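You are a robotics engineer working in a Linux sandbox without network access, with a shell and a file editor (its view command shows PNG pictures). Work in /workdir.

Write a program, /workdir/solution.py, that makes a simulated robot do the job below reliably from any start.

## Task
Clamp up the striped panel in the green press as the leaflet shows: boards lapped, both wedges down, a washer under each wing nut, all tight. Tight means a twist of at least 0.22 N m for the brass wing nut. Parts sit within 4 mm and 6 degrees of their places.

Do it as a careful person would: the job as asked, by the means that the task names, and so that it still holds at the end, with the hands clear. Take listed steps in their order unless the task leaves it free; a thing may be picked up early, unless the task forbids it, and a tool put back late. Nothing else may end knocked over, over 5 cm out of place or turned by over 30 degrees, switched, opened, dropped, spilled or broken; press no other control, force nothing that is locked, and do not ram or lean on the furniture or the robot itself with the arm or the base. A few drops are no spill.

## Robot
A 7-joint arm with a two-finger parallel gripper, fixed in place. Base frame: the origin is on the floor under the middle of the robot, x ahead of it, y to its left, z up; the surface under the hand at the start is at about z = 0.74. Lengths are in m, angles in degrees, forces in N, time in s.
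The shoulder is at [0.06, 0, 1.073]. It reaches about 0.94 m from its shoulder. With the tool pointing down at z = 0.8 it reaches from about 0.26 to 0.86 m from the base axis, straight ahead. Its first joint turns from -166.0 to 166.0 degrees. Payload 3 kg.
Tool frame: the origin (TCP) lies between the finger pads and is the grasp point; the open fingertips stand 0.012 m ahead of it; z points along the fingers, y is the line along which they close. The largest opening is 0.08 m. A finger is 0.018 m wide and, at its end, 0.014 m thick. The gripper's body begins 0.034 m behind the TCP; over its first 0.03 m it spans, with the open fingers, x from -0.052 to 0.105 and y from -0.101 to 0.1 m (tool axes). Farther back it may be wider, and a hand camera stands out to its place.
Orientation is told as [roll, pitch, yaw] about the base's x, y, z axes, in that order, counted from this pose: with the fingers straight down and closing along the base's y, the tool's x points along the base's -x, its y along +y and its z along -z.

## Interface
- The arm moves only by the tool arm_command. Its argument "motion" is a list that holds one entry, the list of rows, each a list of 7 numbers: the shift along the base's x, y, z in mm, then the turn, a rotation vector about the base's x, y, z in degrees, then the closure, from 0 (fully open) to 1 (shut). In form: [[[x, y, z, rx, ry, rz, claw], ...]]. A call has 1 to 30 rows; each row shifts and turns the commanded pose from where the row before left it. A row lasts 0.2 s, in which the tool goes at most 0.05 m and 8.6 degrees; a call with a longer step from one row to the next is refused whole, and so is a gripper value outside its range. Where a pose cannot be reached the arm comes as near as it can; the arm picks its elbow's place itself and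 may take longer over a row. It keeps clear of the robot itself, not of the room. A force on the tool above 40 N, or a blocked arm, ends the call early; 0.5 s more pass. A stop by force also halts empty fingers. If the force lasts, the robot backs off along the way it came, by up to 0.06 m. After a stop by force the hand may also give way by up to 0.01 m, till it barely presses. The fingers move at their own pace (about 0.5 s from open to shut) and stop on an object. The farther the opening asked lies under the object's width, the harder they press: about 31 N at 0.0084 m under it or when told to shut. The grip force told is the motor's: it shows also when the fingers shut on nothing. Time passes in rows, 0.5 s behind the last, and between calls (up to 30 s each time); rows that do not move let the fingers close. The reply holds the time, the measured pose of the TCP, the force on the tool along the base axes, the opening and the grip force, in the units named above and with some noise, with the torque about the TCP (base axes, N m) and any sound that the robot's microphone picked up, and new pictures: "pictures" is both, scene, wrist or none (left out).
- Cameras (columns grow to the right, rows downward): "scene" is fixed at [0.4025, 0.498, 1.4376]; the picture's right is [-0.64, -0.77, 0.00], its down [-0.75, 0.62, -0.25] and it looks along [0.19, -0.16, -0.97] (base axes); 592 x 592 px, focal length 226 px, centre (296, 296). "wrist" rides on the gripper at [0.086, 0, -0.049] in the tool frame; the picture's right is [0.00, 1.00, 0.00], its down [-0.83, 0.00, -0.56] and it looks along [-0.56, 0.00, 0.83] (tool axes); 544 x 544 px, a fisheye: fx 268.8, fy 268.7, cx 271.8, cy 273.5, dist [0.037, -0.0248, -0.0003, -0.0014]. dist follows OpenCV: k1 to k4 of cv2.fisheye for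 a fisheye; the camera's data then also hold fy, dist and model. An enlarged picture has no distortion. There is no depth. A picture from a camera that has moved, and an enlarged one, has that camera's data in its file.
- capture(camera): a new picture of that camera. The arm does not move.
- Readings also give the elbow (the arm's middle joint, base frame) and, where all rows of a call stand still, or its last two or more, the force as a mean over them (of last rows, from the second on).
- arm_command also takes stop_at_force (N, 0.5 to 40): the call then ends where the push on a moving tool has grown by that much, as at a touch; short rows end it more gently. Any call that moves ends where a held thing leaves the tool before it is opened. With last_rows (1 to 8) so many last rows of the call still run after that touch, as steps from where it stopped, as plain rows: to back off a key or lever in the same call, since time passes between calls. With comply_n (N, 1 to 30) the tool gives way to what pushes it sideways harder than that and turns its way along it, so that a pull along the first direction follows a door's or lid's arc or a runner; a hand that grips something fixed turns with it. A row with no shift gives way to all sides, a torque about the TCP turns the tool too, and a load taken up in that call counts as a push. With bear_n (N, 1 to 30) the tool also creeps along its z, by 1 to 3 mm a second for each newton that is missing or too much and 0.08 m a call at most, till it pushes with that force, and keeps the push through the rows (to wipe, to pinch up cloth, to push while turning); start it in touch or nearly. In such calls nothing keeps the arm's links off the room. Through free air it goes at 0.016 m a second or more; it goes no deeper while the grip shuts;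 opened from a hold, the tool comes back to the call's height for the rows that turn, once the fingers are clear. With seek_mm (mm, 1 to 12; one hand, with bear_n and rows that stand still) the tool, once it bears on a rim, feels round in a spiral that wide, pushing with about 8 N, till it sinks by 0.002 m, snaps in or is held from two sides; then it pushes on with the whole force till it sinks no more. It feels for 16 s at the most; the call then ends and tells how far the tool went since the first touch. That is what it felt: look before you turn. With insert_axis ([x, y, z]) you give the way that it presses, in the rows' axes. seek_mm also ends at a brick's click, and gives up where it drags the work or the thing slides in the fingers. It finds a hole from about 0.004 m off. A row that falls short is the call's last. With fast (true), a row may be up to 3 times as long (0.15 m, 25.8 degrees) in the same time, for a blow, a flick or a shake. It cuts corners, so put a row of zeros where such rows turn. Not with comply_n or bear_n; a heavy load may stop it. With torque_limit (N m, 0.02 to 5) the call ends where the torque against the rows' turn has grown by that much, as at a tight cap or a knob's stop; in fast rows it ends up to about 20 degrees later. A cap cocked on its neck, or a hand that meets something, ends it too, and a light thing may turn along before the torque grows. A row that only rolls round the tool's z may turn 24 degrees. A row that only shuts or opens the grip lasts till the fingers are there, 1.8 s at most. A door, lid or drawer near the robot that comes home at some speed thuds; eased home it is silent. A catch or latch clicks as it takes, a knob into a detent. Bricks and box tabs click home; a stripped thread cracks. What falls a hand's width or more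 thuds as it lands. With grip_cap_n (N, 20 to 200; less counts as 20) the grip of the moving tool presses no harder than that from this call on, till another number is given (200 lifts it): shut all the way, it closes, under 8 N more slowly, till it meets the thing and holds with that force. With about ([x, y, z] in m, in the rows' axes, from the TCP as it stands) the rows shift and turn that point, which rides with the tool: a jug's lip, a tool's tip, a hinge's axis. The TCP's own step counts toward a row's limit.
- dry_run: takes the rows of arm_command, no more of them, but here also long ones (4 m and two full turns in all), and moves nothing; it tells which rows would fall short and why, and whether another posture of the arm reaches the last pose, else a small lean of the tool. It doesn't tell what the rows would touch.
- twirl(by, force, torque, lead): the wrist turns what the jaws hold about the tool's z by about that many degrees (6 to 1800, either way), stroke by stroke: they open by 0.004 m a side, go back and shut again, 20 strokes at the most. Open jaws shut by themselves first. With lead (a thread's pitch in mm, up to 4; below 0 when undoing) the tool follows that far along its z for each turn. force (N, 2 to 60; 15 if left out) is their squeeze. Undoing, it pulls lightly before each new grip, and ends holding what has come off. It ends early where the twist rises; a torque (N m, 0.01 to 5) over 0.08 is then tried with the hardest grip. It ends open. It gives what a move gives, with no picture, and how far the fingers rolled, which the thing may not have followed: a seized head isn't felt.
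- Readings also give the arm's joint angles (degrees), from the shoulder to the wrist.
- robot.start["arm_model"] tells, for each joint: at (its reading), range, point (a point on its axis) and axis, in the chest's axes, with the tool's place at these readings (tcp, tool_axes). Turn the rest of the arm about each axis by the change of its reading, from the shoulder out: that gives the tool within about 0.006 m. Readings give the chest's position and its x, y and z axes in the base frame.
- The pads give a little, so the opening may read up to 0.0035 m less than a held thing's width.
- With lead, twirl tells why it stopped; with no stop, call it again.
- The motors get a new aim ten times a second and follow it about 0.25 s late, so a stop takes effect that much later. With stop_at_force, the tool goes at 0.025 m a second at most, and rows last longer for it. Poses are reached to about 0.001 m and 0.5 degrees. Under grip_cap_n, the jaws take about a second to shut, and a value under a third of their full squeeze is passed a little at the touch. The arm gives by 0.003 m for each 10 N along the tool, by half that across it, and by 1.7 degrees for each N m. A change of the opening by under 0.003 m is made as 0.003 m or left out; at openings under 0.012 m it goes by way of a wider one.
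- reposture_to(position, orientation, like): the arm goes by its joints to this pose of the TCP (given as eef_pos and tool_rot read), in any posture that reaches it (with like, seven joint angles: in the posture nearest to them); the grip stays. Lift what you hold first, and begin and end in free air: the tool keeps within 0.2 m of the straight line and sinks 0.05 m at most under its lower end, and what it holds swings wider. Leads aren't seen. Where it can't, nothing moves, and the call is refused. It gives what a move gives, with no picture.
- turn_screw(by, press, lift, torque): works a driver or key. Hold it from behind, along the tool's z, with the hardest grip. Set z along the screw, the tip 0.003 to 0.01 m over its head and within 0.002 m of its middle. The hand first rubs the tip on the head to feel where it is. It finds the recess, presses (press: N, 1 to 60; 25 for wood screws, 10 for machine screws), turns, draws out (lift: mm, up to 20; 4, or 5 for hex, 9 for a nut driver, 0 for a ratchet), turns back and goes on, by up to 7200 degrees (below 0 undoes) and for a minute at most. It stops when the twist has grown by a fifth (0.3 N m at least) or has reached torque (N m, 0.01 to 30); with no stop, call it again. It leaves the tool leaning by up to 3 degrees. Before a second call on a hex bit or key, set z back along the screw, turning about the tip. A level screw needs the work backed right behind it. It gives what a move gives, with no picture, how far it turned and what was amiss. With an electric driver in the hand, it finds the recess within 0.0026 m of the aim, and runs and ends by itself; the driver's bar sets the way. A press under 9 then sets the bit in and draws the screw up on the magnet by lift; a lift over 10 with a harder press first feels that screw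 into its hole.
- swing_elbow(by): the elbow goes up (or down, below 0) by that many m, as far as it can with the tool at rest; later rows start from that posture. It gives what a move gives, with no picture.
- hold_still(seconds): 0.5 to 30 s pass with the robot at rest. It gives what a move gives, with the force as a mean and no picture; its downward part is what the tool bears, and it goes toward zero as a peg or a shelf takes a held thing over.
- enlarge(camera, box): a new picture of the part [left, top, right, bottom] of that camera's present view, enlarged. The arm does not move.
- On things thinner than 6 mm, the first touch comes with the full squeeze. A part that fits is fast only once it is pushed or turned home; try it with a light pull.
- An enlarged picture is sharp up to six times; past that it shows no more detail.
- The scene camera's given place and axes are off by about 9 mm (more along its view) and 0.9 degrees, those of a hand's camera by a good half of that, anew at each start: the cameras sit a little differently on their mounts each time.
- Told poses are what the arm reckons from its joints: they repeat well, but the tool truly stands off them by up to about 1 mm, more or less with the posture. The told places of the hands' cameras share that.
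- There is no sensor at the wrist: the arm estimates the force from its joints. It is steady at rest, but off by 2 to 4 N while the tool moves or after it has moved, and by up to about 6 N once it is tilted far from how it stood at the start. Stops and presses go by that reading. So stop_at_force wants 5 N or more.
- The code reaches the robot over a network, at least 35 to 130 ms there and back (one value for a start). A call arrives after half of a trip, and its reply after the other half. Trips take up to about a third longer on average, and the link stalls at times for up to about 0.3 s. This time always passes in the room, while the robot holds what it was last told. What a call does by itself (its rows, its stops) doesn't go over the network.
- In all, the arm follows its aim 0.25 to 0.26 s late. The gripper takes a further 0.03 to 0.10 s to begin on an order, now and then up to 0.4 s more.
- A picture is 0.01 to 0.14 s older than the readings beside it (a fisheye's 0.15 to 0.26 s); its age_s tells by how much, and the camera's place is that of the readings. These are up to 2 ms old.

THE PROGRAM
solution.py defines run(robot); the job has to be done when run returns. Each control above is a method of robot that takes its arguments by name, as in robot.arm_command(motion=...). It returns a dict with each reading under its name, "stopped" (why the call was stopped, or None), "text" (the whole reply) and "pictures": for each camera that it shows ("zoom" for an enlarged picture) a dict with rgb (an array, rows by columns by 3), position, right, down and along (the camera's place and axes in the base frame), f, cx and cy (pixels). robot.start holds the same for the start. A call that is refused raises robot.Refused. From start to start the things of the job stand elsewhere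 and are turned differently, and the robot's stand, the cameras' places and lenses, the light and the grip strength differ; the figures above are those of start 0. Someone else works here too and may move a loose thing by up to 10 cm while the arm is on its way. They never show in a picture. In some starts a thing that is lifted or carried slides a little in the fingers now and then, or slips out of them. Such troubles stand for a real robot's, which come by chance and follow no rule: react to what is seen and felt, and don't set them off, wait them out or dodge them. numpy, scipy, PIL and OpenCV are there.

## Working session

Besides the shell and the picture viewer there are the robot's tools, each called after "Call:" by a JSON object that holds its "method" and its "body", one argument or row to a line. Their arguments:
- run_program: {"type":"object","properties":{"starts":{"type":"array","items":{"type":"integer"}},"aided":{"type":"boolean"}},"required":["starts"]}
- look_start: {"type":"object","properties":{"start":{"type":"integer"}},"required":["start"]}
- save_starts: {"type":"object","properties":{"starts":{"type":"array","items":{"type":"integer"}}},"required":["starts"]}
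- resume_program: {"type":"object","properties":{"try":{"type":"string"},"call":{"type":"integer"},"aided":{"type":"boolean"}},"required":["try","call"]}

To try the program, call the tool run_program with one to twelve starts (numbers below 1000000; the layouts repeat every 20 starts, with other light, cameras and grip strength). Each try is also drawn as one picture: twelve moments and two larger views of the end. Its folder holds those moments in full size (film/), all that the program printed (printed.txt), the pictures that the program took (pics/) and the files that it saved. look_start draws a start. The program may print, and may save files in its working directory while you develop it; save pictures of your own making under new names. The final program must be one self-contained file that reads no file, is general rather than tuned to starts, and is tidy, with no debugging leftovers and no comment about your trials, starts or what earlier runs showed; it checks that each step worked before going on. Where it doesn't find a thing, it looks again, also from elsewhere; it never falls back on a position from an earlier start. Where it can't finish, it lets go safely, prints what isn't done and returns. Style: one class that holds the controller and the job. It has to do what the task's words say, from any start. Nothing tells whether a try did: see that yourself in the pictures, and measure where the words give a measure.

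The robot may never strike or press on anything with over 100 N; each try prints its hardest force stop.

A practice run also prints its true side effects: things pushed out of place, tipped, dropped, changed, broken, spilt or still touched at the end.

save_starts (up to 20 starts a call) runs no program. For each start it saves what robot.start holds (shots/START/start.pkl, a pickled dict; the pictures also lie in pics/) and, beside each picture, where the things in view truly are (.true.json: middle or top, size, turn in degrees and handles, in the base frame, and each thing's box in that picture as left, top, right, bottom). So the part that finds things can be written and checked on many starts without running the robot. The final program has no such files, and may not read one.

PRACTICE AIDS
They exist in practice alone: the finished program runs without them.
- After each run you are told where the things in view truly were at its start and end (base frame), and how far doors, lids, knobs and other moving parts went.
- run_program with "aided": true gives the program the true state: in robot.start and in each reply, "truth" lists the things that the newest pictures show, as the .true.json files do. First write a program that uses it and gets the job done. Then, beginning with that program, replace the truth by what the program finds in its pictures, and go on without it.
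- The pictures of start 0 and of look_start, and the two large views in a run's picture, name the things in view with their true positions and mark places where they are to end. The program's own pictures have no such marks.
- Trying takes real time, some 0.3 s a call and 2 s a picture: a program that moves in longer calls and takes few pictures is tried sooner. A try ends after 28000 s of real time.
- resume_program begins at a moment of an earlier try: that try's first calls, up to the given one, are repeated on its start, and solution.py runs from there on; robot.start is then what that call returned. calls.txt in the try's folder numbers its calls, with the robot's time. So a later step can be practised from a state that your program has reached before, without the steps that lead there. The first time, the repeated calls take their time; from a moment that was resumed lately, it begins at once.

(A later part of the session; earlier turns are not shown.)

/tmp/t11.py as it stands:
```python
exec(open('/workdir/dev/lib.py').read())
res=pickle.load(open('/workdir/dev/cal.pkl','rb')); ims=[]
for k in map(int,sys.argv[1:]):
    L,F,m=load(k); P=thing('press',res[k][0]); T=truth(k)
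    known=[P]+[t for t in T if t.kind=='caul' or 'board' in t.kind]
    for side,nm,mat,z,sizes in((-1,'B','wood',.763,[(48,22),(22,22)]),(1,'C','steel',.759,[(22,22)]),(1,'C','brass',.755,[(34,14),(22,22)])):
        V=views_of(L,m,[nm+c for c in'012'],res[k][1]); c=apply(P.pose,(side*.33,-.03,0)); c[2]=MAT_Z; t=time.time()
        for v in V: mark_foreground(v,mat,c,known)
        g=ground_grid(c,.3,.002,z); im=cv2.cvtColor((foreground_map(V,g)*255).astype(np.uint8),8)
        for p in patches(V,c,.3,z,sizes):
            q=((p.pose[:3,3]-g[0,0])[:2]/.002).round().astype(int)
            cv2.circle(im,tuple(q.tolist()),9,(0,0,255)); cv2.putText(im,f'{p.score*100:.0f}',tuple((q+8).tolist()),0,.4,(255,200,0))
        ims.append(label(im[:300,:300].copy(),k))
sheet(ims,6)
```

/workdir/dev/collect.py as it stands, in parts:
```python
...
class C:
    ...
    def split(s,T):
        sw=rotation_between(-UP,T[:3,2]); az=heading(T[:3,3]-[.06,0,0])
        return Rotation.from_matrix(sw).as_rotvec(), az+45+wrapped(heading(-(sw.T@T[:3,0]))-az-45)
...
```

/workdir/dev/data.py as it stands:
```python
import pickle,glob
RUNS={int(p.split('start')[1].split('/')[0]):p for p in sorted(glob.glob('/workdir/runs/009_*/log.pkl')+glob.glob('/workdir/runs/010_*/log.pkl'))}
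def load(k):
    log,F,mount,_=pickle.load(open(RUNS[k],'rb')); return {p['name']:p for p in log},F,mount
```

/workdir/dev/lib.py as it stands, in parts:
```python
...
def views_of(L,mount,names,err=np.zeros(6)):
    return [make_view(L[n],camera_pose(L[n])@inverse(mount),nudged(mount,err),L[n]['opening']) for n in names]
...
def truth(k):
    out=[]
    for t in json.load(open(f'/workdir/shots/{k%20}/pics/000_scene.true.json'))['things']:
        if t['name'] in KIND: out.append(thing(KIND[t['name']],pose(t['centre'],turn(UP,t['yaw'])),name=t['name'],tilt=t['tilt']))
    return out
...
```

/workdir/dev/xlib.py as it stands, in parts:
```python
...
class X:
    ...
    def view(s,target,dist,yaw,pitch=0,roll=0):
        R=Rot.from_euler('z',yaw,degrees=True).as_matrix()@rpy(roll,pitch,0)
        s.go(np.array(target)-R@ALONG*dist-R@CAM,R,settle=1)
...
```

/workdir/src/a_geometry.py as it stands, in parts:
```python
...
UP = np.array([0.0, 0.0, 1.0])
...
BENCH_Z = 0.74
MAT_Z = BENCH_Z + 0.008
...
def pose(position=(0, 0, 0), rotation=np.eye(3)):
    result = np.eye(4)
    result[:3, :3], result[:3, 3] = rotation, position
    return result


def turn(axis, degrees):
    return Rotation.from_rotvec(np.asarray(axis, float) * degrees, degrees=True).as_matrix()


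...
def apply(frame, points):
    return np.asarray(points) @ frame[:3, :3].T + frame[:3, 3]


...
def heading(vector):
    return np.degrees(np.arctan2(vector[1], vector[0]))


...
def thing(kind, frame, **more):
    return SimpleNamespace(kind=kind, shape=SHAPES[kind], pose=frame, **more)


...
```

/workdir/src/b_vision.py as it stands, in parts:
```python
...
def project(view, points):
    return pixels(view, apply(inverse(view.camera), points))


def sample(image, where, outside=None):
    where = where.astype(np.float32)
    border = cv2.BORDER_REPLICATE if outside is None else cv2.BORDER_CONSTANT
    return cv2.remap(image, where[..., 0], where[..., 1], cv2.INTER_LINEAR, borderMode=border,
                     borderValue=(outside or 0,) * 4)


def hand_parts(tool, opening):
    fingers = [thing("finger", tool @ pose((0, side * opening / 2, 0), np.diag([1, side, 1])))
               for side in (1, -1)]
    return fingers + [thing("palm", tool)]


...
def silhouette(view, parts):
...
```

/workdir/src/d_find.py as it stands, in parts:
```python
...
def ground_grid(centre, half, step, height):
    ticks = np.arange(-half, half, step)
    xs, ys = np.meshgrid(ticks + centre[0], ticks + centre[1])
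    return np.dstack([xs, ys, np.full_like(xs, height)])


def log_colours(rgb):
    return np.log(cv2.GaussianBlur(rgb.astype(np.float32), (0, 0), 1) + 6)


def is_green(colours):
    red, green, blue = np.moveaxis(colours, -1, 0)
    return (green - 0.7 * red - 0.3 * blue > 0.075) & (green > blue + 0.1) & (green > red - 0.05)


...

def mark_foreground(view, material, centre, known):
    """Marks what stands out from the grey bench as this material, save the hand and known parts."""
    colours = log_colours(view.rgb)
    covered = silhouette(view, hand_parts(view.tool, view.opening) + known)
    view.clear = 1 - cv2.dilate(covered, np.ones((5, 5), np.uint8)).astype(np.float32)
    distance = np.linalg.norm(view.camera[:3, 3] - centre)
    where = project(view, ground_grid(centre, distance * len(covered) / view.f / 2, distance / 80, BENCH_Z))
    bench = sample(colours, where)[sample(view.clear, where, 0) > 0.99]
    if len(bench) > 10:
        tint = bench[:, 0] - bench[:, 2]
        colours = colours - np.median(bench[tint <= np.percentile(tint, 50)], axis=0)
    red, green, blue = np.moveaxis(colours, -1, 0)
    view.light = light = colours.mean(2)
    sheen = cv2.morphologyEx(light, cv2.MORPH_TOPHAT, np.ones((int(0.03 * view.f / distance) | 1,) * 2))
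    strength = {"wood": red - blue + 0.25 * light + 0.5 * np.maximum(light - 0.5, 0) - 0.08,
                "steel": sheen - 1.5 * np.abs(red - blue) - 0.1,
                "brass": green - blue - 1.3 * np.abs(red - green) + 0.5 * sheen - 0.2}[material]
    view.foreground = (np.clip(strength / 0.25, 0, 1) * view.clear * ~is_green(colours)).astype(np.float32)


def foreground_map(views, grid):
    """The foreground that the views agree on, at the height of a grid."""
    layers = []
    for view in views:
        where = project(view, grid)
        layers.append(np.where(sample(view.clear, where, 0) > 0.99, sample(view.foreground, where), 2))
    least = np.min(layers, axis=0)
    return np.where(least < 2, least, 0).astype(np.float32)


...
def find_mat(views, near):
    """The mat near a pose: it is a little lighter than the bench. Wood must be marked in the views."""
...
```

View /tmp/a.png

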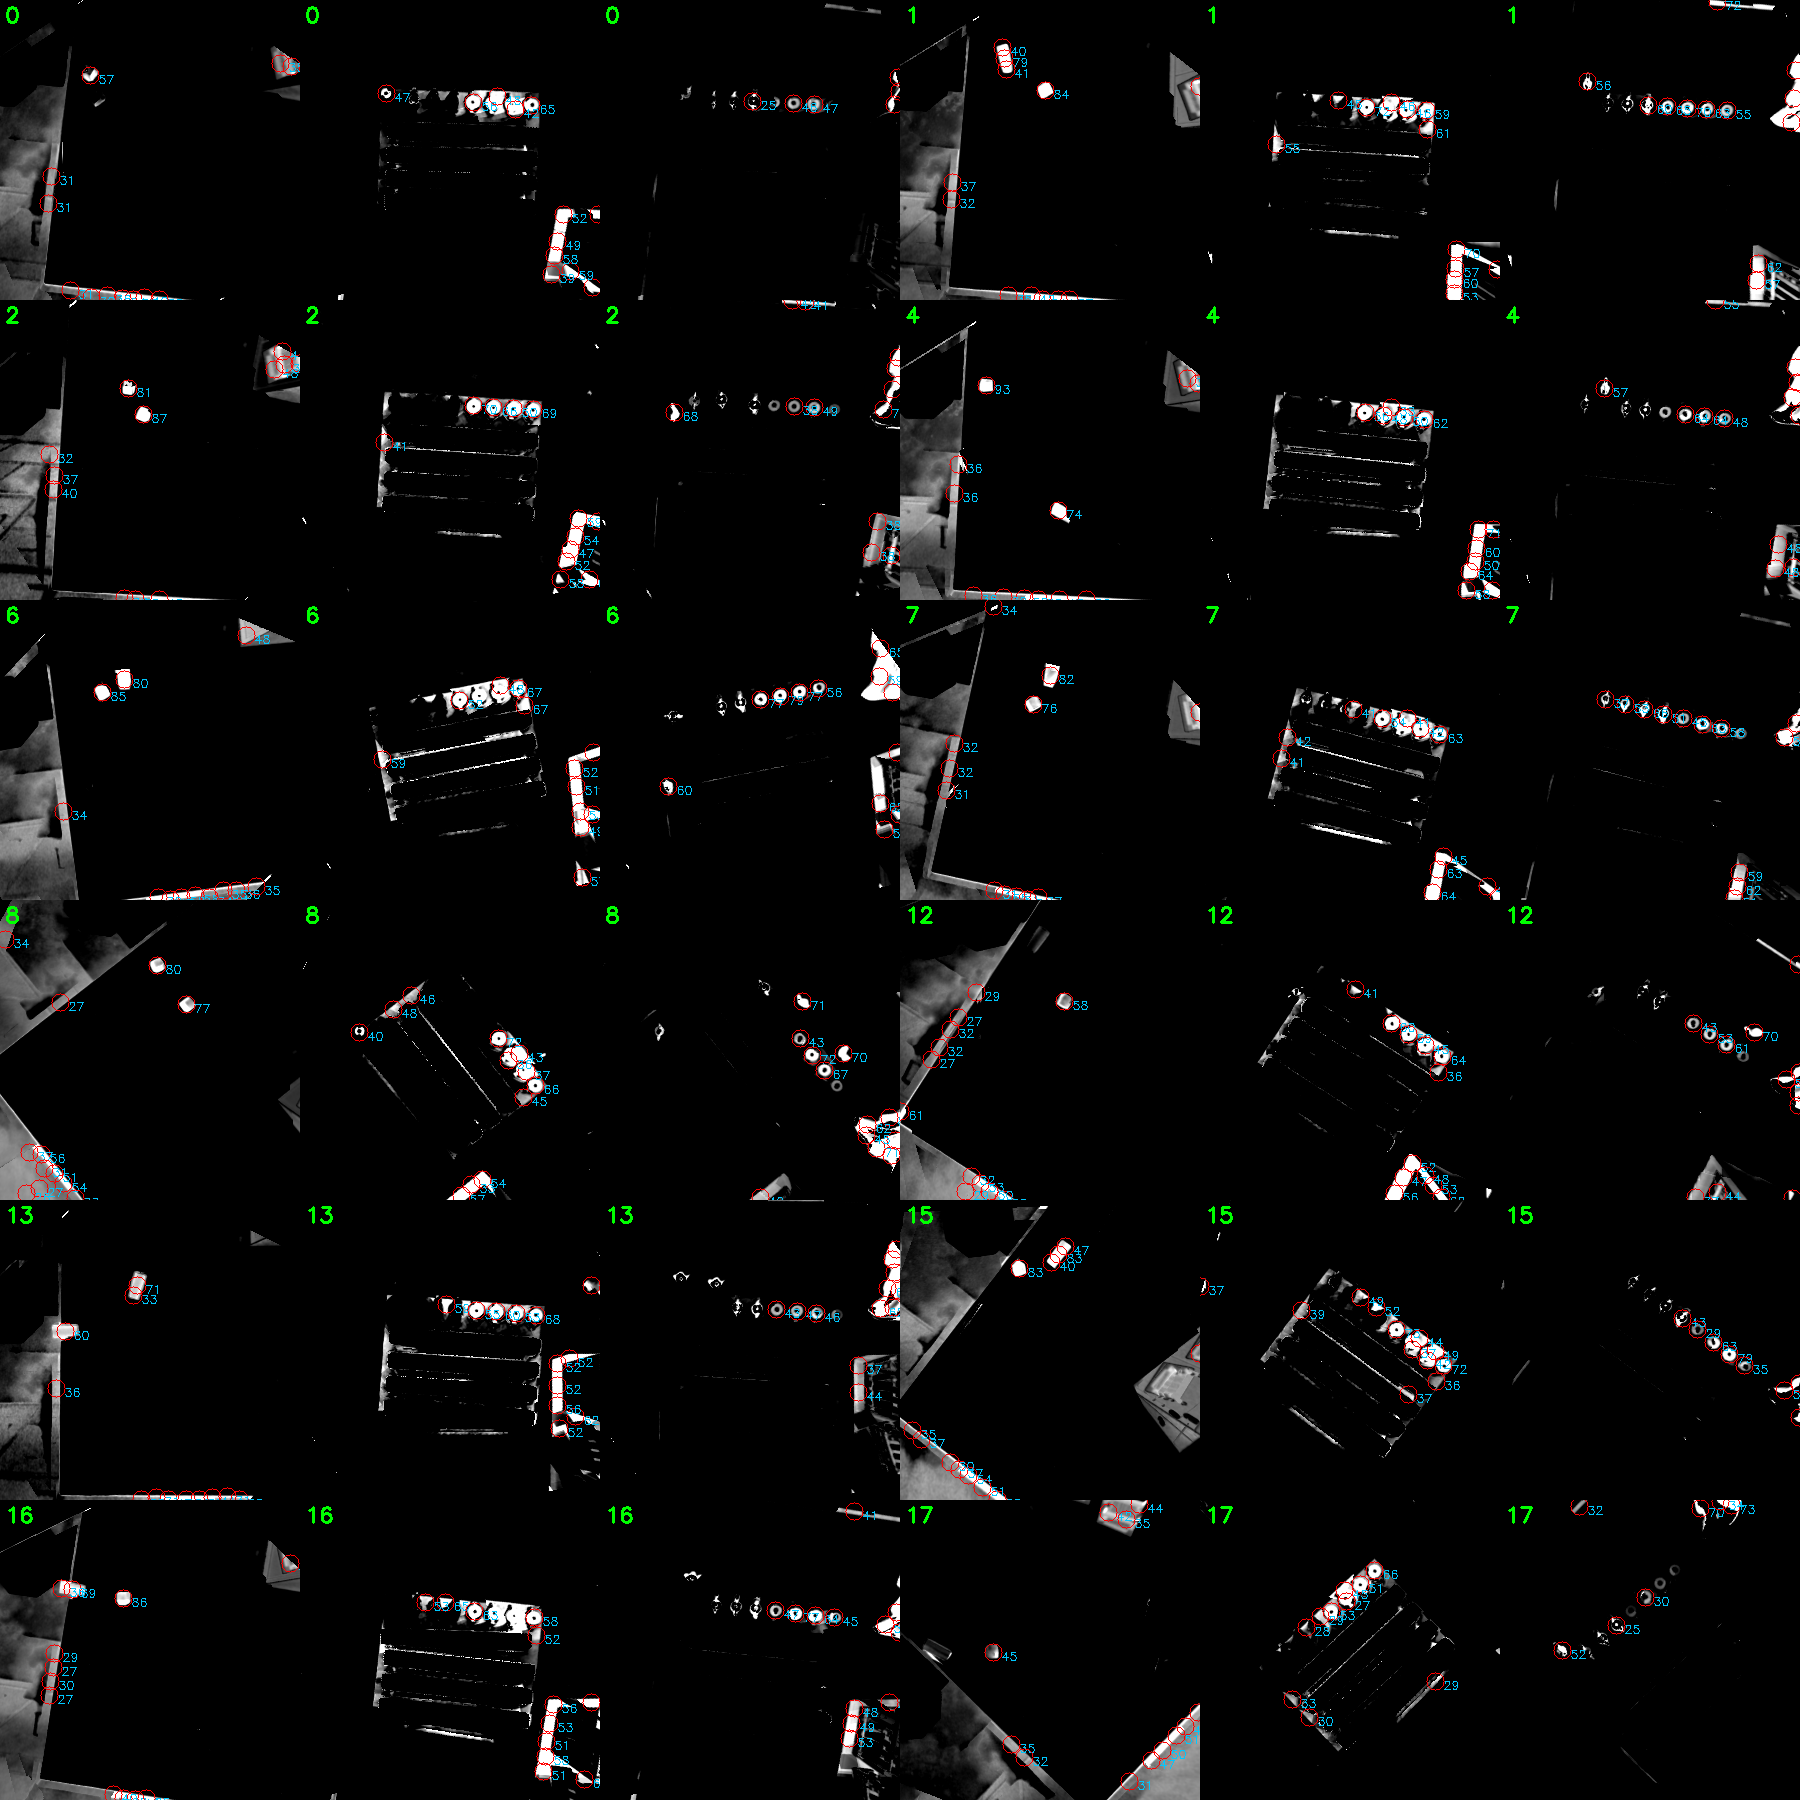

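```bash
cd /workdir; cat > /tmp/t12.py <<'E'
exec(open('/workdir/dev/lib.py').read())
res=pickle.load(open('/workdir/dev/cal.pkl','rb'))
import collections
for k in (0,2,6,8,12,13,17):
    L,F,m=load(k); P=thing('press',res[k][0]); T=truth(k); out=collections.defaultdict(list)
    for side,nm in((-1,'B'),(1,'C')):
        V=views_of(L,m,[nm+c for c in'012'],res[k][1]); c=apply(P.pose,(side*.33,-.03,0)); c[2]=MAT_Z
        for v in V: mark_foreground(v,'wood',c,[P])
        M=find_mat(V,pose(c,turn(UP,heading(P.pose[:3,0]))))
        for v in V[:1]:
            mm=silhouette(v,[M]); al=cv2.dilate(silhouette(v,T),np.ones((7,7)))
            def st(n,mask):
                px=v.rgb[(mask>0)&(v.clear>0)].astype(float)
                if len(px)>10: out[n].append(px)
            st('mat'+nm,mm*(1-al)); st('table'+nm,(cv2.dilate(mm,np.ones((31,31)))-cv2.dilate(mm,np.ones((9,9))))*(1-al))
            for t in T:
                if np.linalg.norm(t.pose[:3,3]-c)<.25 and t.tilt<3: st(t.name.split()[0] if 'board' in t.name else t.kind,cv2.erode(silhouette(v,[t]),np.ones((5,5))))
    print(k)
    for n,px in out.items():
        px=np.vstack(px); lg=np.log(px+6); print('  %-8s'%n,'rgb',np.median(px,0),'val 20/50/85',np.percentile(px.mean(1),[20,50,85]).round(),'warm',np.percentile(lg[:,0]-lg[:,2],[15,50,85]),'rg %.2f gb %.2f'%(np.median(lg[:,0]-lg[:,1]),np.median(lg[:,1]-lg[:,2])))
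E
python3 /tmp/t12.py
```

```text
0
  matB     rgb [179. 167. 152.] val 20/50/85 [145. 166. 190.] warm [0.14 0.16 0.21] rg 0.07 gb 0.09
  tableB   rgb [146. 130. 112.] val 20/50/85 [112. 129. 143.] warm [0.2  0.25 0.28] rg 0.11 gb 0.13
  walnut   rgb [199. 150. 113.] val 20/50/85 [115. 155. 173.] warm [0.43 0.56 0.71] rg 0.29 gb 0.27
  pale     rgb [254. 232. 190.] val 20/50/85 [193. 226. 239.] warm [0.17 0.28 0.4 ] rg 0.09 gb 0.19
  wedge    rgb [255. 253. 209.] val 20/50/85 [179. 239. 247.] warm [0.1  0.19 0.71] rg 0.00 gb 0.19
  matC     rgb [142. 128. 111.] val 20/50/85 [110. 127. 161.] warm [0.17 0.22 0.29] rg 0.10 gb 0.12
  tableC   rgb [145. 130. 115.] val 20/50/85 [111. 130. 141.] warm [0.2  0.22 0.26] rg 0.11 gb 0.12
  caul     rgb [254. 214. 147.] val 20/50/85 [187. 205. 218.] warm [0.4  0.53 0.7 ] rg 0.17 gb 0.36
  washer   rgb [253. 243. 229.] val 20/50/85 [191. 242. 246.] warm [0.07 0.09 0.13] rg 0.04 gb 0.06
2
  matB     rgb [148. 132. 115.] val 20/50/85 [ 96. 132. 150.] warm [0.21 0.24 0.29] rg 0.11 gb 0.13
  tableB   rgb [119. 102.  87.] val 20/50/85 [ 91. 103. 112.] warm [0.26 0.3  0.34] rg 0.15 gb 0.15
  walnut   rgb [167. 116.  83.] val 20/50/85 [ 85. 122. 137.] warm [0.61 0.68 0.86] rg 0.36 gb 0.32
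  pale     rgb [223. 179. 140.] val 20/50/85 [160. 181. 200.] warm [0.41 0.45 0.53] rg 0.21 gb 0.24
  wedge    rgb [255. 221. 164.] val 20/50/85 [180. 213. 224.] warm [0.33 0.43 0.68] rg 0.14 gb 0.29
  matC     rgb [111.  96.  80.] val 20/50/85 [ 73.  96. 128.] warm [0.23 0.27 0.33] rg 0.13 gb 0.14
  tableC   rgb [117.  99.  85.] val 20/50/85 [ 86. 100. 118.] warm [0.26 0.3  0.33] rg 0.15 gb 0.15
  caul     rgb [250. 185. 108.] val 20/50/85 [156. 181. 199.] warm [0.63 0.8  0.95] rg 0.29 gb 0.51
  washer   rgb [213. 190. 171.] val 20/50/85 [158. 191. 237.] warm [0.16 0.22 0.25] rg 0.11 gb 0.11
6
  matB     rgb [153. 147. 139.] val 20/50/85 [112. 147. 166.] warm [0.08 0.09 0.12] rg 0.04 gb 0.05
  tableB   rgb [112. 103.  96.] val 20/50/85 [ 84. 103. 138.] warm [0.1  0.14 0.17] rg 0.07 gb 0.07
  walnut   rgb [162. 119.  92.] val 20/50/85 [ 92. 125. 147.] warm [0.43 0.54 0.68] rg 0.30 gb 0.24
  pale     rgb [233. 199. 167.] val 20/50/85 [167. 199. 219.] warm [0.26 0.31 0.37] rg 0.15 gb 0.17
  wedge    rgb [254. 230. 181.] val 20/50/85 [171. 222. 232.] warm [0.24 0.33 0.65] rg 0.10 gb 0.24
  matC     rgb [92. 88. 84.] val 20/50/85 [ 73.  88. 123.] warm [0.04 0.08 0.13] rg 0.03 gb 0.04
  tableC   rgb [96. 90. 85.] val 20/50/85 [ 73.  90. 103.] warm [0.07 0.11 0.14] rg 0.06 gb 0.05
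  caul     rgb [214. 168. 107.] val 20/50/85 [148. 163. 179.] warm [0.57 0.67 0.77] rg 0.23 gb 0.43
  washer   rgb [214. 206. 197.] val 20/50/85 [158. 206. 213.] warm [0.07 0.08 0.1 ] rg 0.04 gb 0.04
8
  matB     rgb [155. 152. 144.] val 20/50/85 [122. 150. 170.] warm [0.05 0.07 0.11] rg 0.02 gb 0.05
  tableB   rgb [123. 117. 109.] val 20/50/85 [101. 116. 128.] warm [0.09 0.13 0.16] rg 0.05 gb 0.07
  walnut   rgb [168. 133. 106.] val 20/50/85 [112. 136. 150.] warm [0.39 0.44 0.6 ] rg 0.23 gb 0.21
  pale     rgb [236. 214. 181.] val 20/50/85 [169. 210. 226.] warm [0.19 0.25 0.33] rg 0.09 gb 0.15
  wedge    rgb [249. 236. 196.] val 20/50/85 [188. 227. 239.] warm [0.13 0.23 0.56] rg 0.05 gb 0.18
  matC     rgb [137. 134. 128.] val 20/50/85 [ 99. 133. 154.] warm [0.   0.04 0.09] rg 0.01 gb 0.03
  tableC   rgb [122. 117. 111.] val 20/50/85 [ 87. 116. 129.] warm [0.04 0.07 0.12] rg 0.04 gb 0.04
  caul     rgb [233. 193. 133.] val 20/50/85 [158. 186. 209.] warm [0.39 0.53 0.7 ] rg 0.18 gb 0.36
  washer   rgb [219. 215. 207.] val 20/50/85 [164. 214. 235.] warm [0.02 0.05 0.08] rg 0.02 gb 0.03
12
  matB     rgb [149. 141. 134.] val 20/50/85 [108. 141. 168.] warm [0.07 0.1  0.15] rg 0.05 gb 0.05
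  tableB   rgb [129. 117. 106.] val 20/50/85 [102. 117. 144.] warm [0.1  0.17 0.22] rg 0.09 gb 0.08
  walnut   rgb [172. 130. 101.] val 20/50/85 [105. 134. 157.] warm [0.38 0.52 0.7 ] rg 0.27 gb 0.24
  pale     rgb [231. 203. 174.] val 20/50/85 [191. 203. 215.] warm [0.24 0.28 0.34] rg 0.13 gb 0.15
  wedge    rgb [247. 229. 191.] val 20/50/85 [214. 223. 231.] warm [0.18 0.25 0.34] rg 0.07 gb 0.18
  matC     rgb [125. 115. 104.] val 20/50/85 [ 94. 115. 149.] warm [0.1  0.14 0.22] rg 0.07 gb 0.07
  tableC   rgb [132. 119. 108.] val 20/50/85 [ 97. 120. 133.] warm [0.14 0.18 0.23] rg 0.09 gb 0.08
  caul     rgb [254. 209. 142.] val 20/50/85 [171. 202. 218.] warm [0.41 0.55 0.79] rg 0.19 gb 0.37
  washer   rgb [254. 247. 238.] val 20/50/85 [186. 247. 254.] warm [0.01 0.05 0.13] rg 0.02 gb 0.03
13
  matB     rgb [137. 124. 105.] val 20/50/85 [ 82. 122. 152.] warm [0.19 0.24 0.29] rg 0.09 gb 0.15
  tableB   rgb [116. 101.  84.] val 20/50/85 [ 74. 100. 117.] warm [0.25 0.3  0.35] rg 0.13 gb 0.17
  walnut   rgb [155. 107.  75.] val 20/50/85 [ 67. 112. 129.] warm [0.62 0.7  0.85] rg 0.36 gb 0.34
  pale     rgb [221. 180. 140.] val 20/50/85 [157. 180. 197.] warm [0.4  0.43 0.53] rg 0.19 gb 0.24
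  matC     rgb [120. 108.  91.] val 20/50/85 [ 90. 107. 138.] warm [0.2  0.24 0.31] rg 0.10 gb 0.14
  tableC   rgb [119. 104.  88.] val 20/50/85 [ 84. 103. 115.] warm [0.25 0.29 0.35] rg 0.13 gb 0.16
  caul     rgb [249. 190. 113.] val 20/50/85 [166. 184. 201.] warm [0.59 0.76 0.89] rg 0.26 gb 0.49
  washer   rgb [244. 224. 201.] val 20/50/85 [174. 223. 239.] warm [0.14 0.19 0.25] rg 0.08 gb 0.11
17
  matB     rgb [153. 146. 128.] val 20/50/85 [112. 142. 164.] warm [0.14 0.18 0.21] rg 0.05 gb 0.13
  tableB   rgb [135. 125. 105.] val 20/50/85 [105. 122. 134.] warm [0.19 0.24 0.28] rg 0.08 gb 0.15
  walnut   rgb [182. 141. 103.] val 20/50/85 [105. 142. 156.] warm [0.49 0.55 0.74] rg 0.26 gb 0.30
  pale     rgb [252. 226. 183.] val 20/50/85 [203. 220. 229.] warm [0.26 0.31 0.38] rg 0.11 gb 0.20
  wedge    rgb [255. 248. 199.] val 20/50/85 [221. 234. 243.] warm [0.15 0.24 0.51] rg 0.03 gb 0.21
  matC     rgb [127. 117.  99.] val 20/50/85 [ 95. 114. 149.] warm [0.15 0.2  0.26] rg 0.06 gb 0.14
  tableC   rgb [133. 121. 102.] val 20/50/85 [ 94. 119. 138.] warm [0.21 0.24 0.31] rg 0.09 gb 0.15
  caul     rgb [253. 207. 132.] val 20/50/85 [179. 198. 213.] warm [0.47 0.63 0.79] rg 0.20 gb 0.43
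  washer   rgb [244. 233. 211.] val 20/50/85 [178. 229. 248.] warm [0.08 0.14 0.2 ] rg 0.04 gb 0.10
```

```bash
cd /workdir; python3 - <<'E'
p='/workdir/src/d_find.py'; s=open(p).read()
i=s.index('def mark_foreground'); j=s.index('def foreground_map')
s=s[:i]+'''def mark_foreground(view, material, centre, known):
    """Marks what stands out from the grey bench as this material, save the hand and known parts."""
    colours = log_colours(view.rgb)
    covered = silhouette(view, hand_parts(view.tool, view.opening) + known)
    view.clear = 1 - cv2.dilate(covered, np.ones((5, 5), np.uint8)).astype(np.float32)
    span = min(0.17, np.linalg.norm(view.camera[:3, 3] - centre) * len(covered) / view.f / 2)
    where = project(view, ground_grid(centre, span, span / 40, BENCH_Z))
    bench = np.exp(sample(colours, where)[sample(view.clear * ~is_green(colours), where, 0) > 0.99])
    if len(bench) < 100:
        bench = np.full((1, 3), 130.0)
    tint = bench[:, 0] - bench[:, 2]
    bench = bench[tint <= np.percentile(tint, 45)]
    view.light = colours.mean(2)
    view.tint = colours - np.median(np.log(bench), axis=0).astype(np.float32)
    red, green, blue = np.moveaxis(view.tint, -1, 0)
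    bright = np.clip((np.exp(view.light) - np.percentile(bench.mean(1), 85) - 15) / 35, 0, 1)
    warm = np.clip((red - blue - 0.1) / 0.2, 0, 1)
    yellow = np.clip((green - blue - 1.2 * np.abs(red - green) - 0.04) / 0.2, 0, 1)
    strength = {"wood": warm + bright, "steel": bright - warm - yellow, "brass": yellow + 0.5 * bright}
    view.foreground = (np.clip(strength[material], 0, 1) * view.clear).astype(np.float32)
    view.foreground[is_green(colours) & (red < green - 0.08)] = 0


'''+s[j:]
open(p,'w').write(s)
E
sed -i "s/known=\[P\]+\[t for t in T if t.kind=='caul' or 'board' in t.kind\]/known=[P]+[t for t in T if t.kind=='caul' or 'board' in t.kind]; W=[t for t in T if t.kind=='washer']/; s/mark_foreground(v,mat,c,known)/mark_foreground(v,mat,c,known+W*(mat=='brass'))/" /tmp/t11.py
python3 /tmp/t11.py 0 1 2 4 6 7 8 12 13 15 16 17
```

```text
(no output)
```

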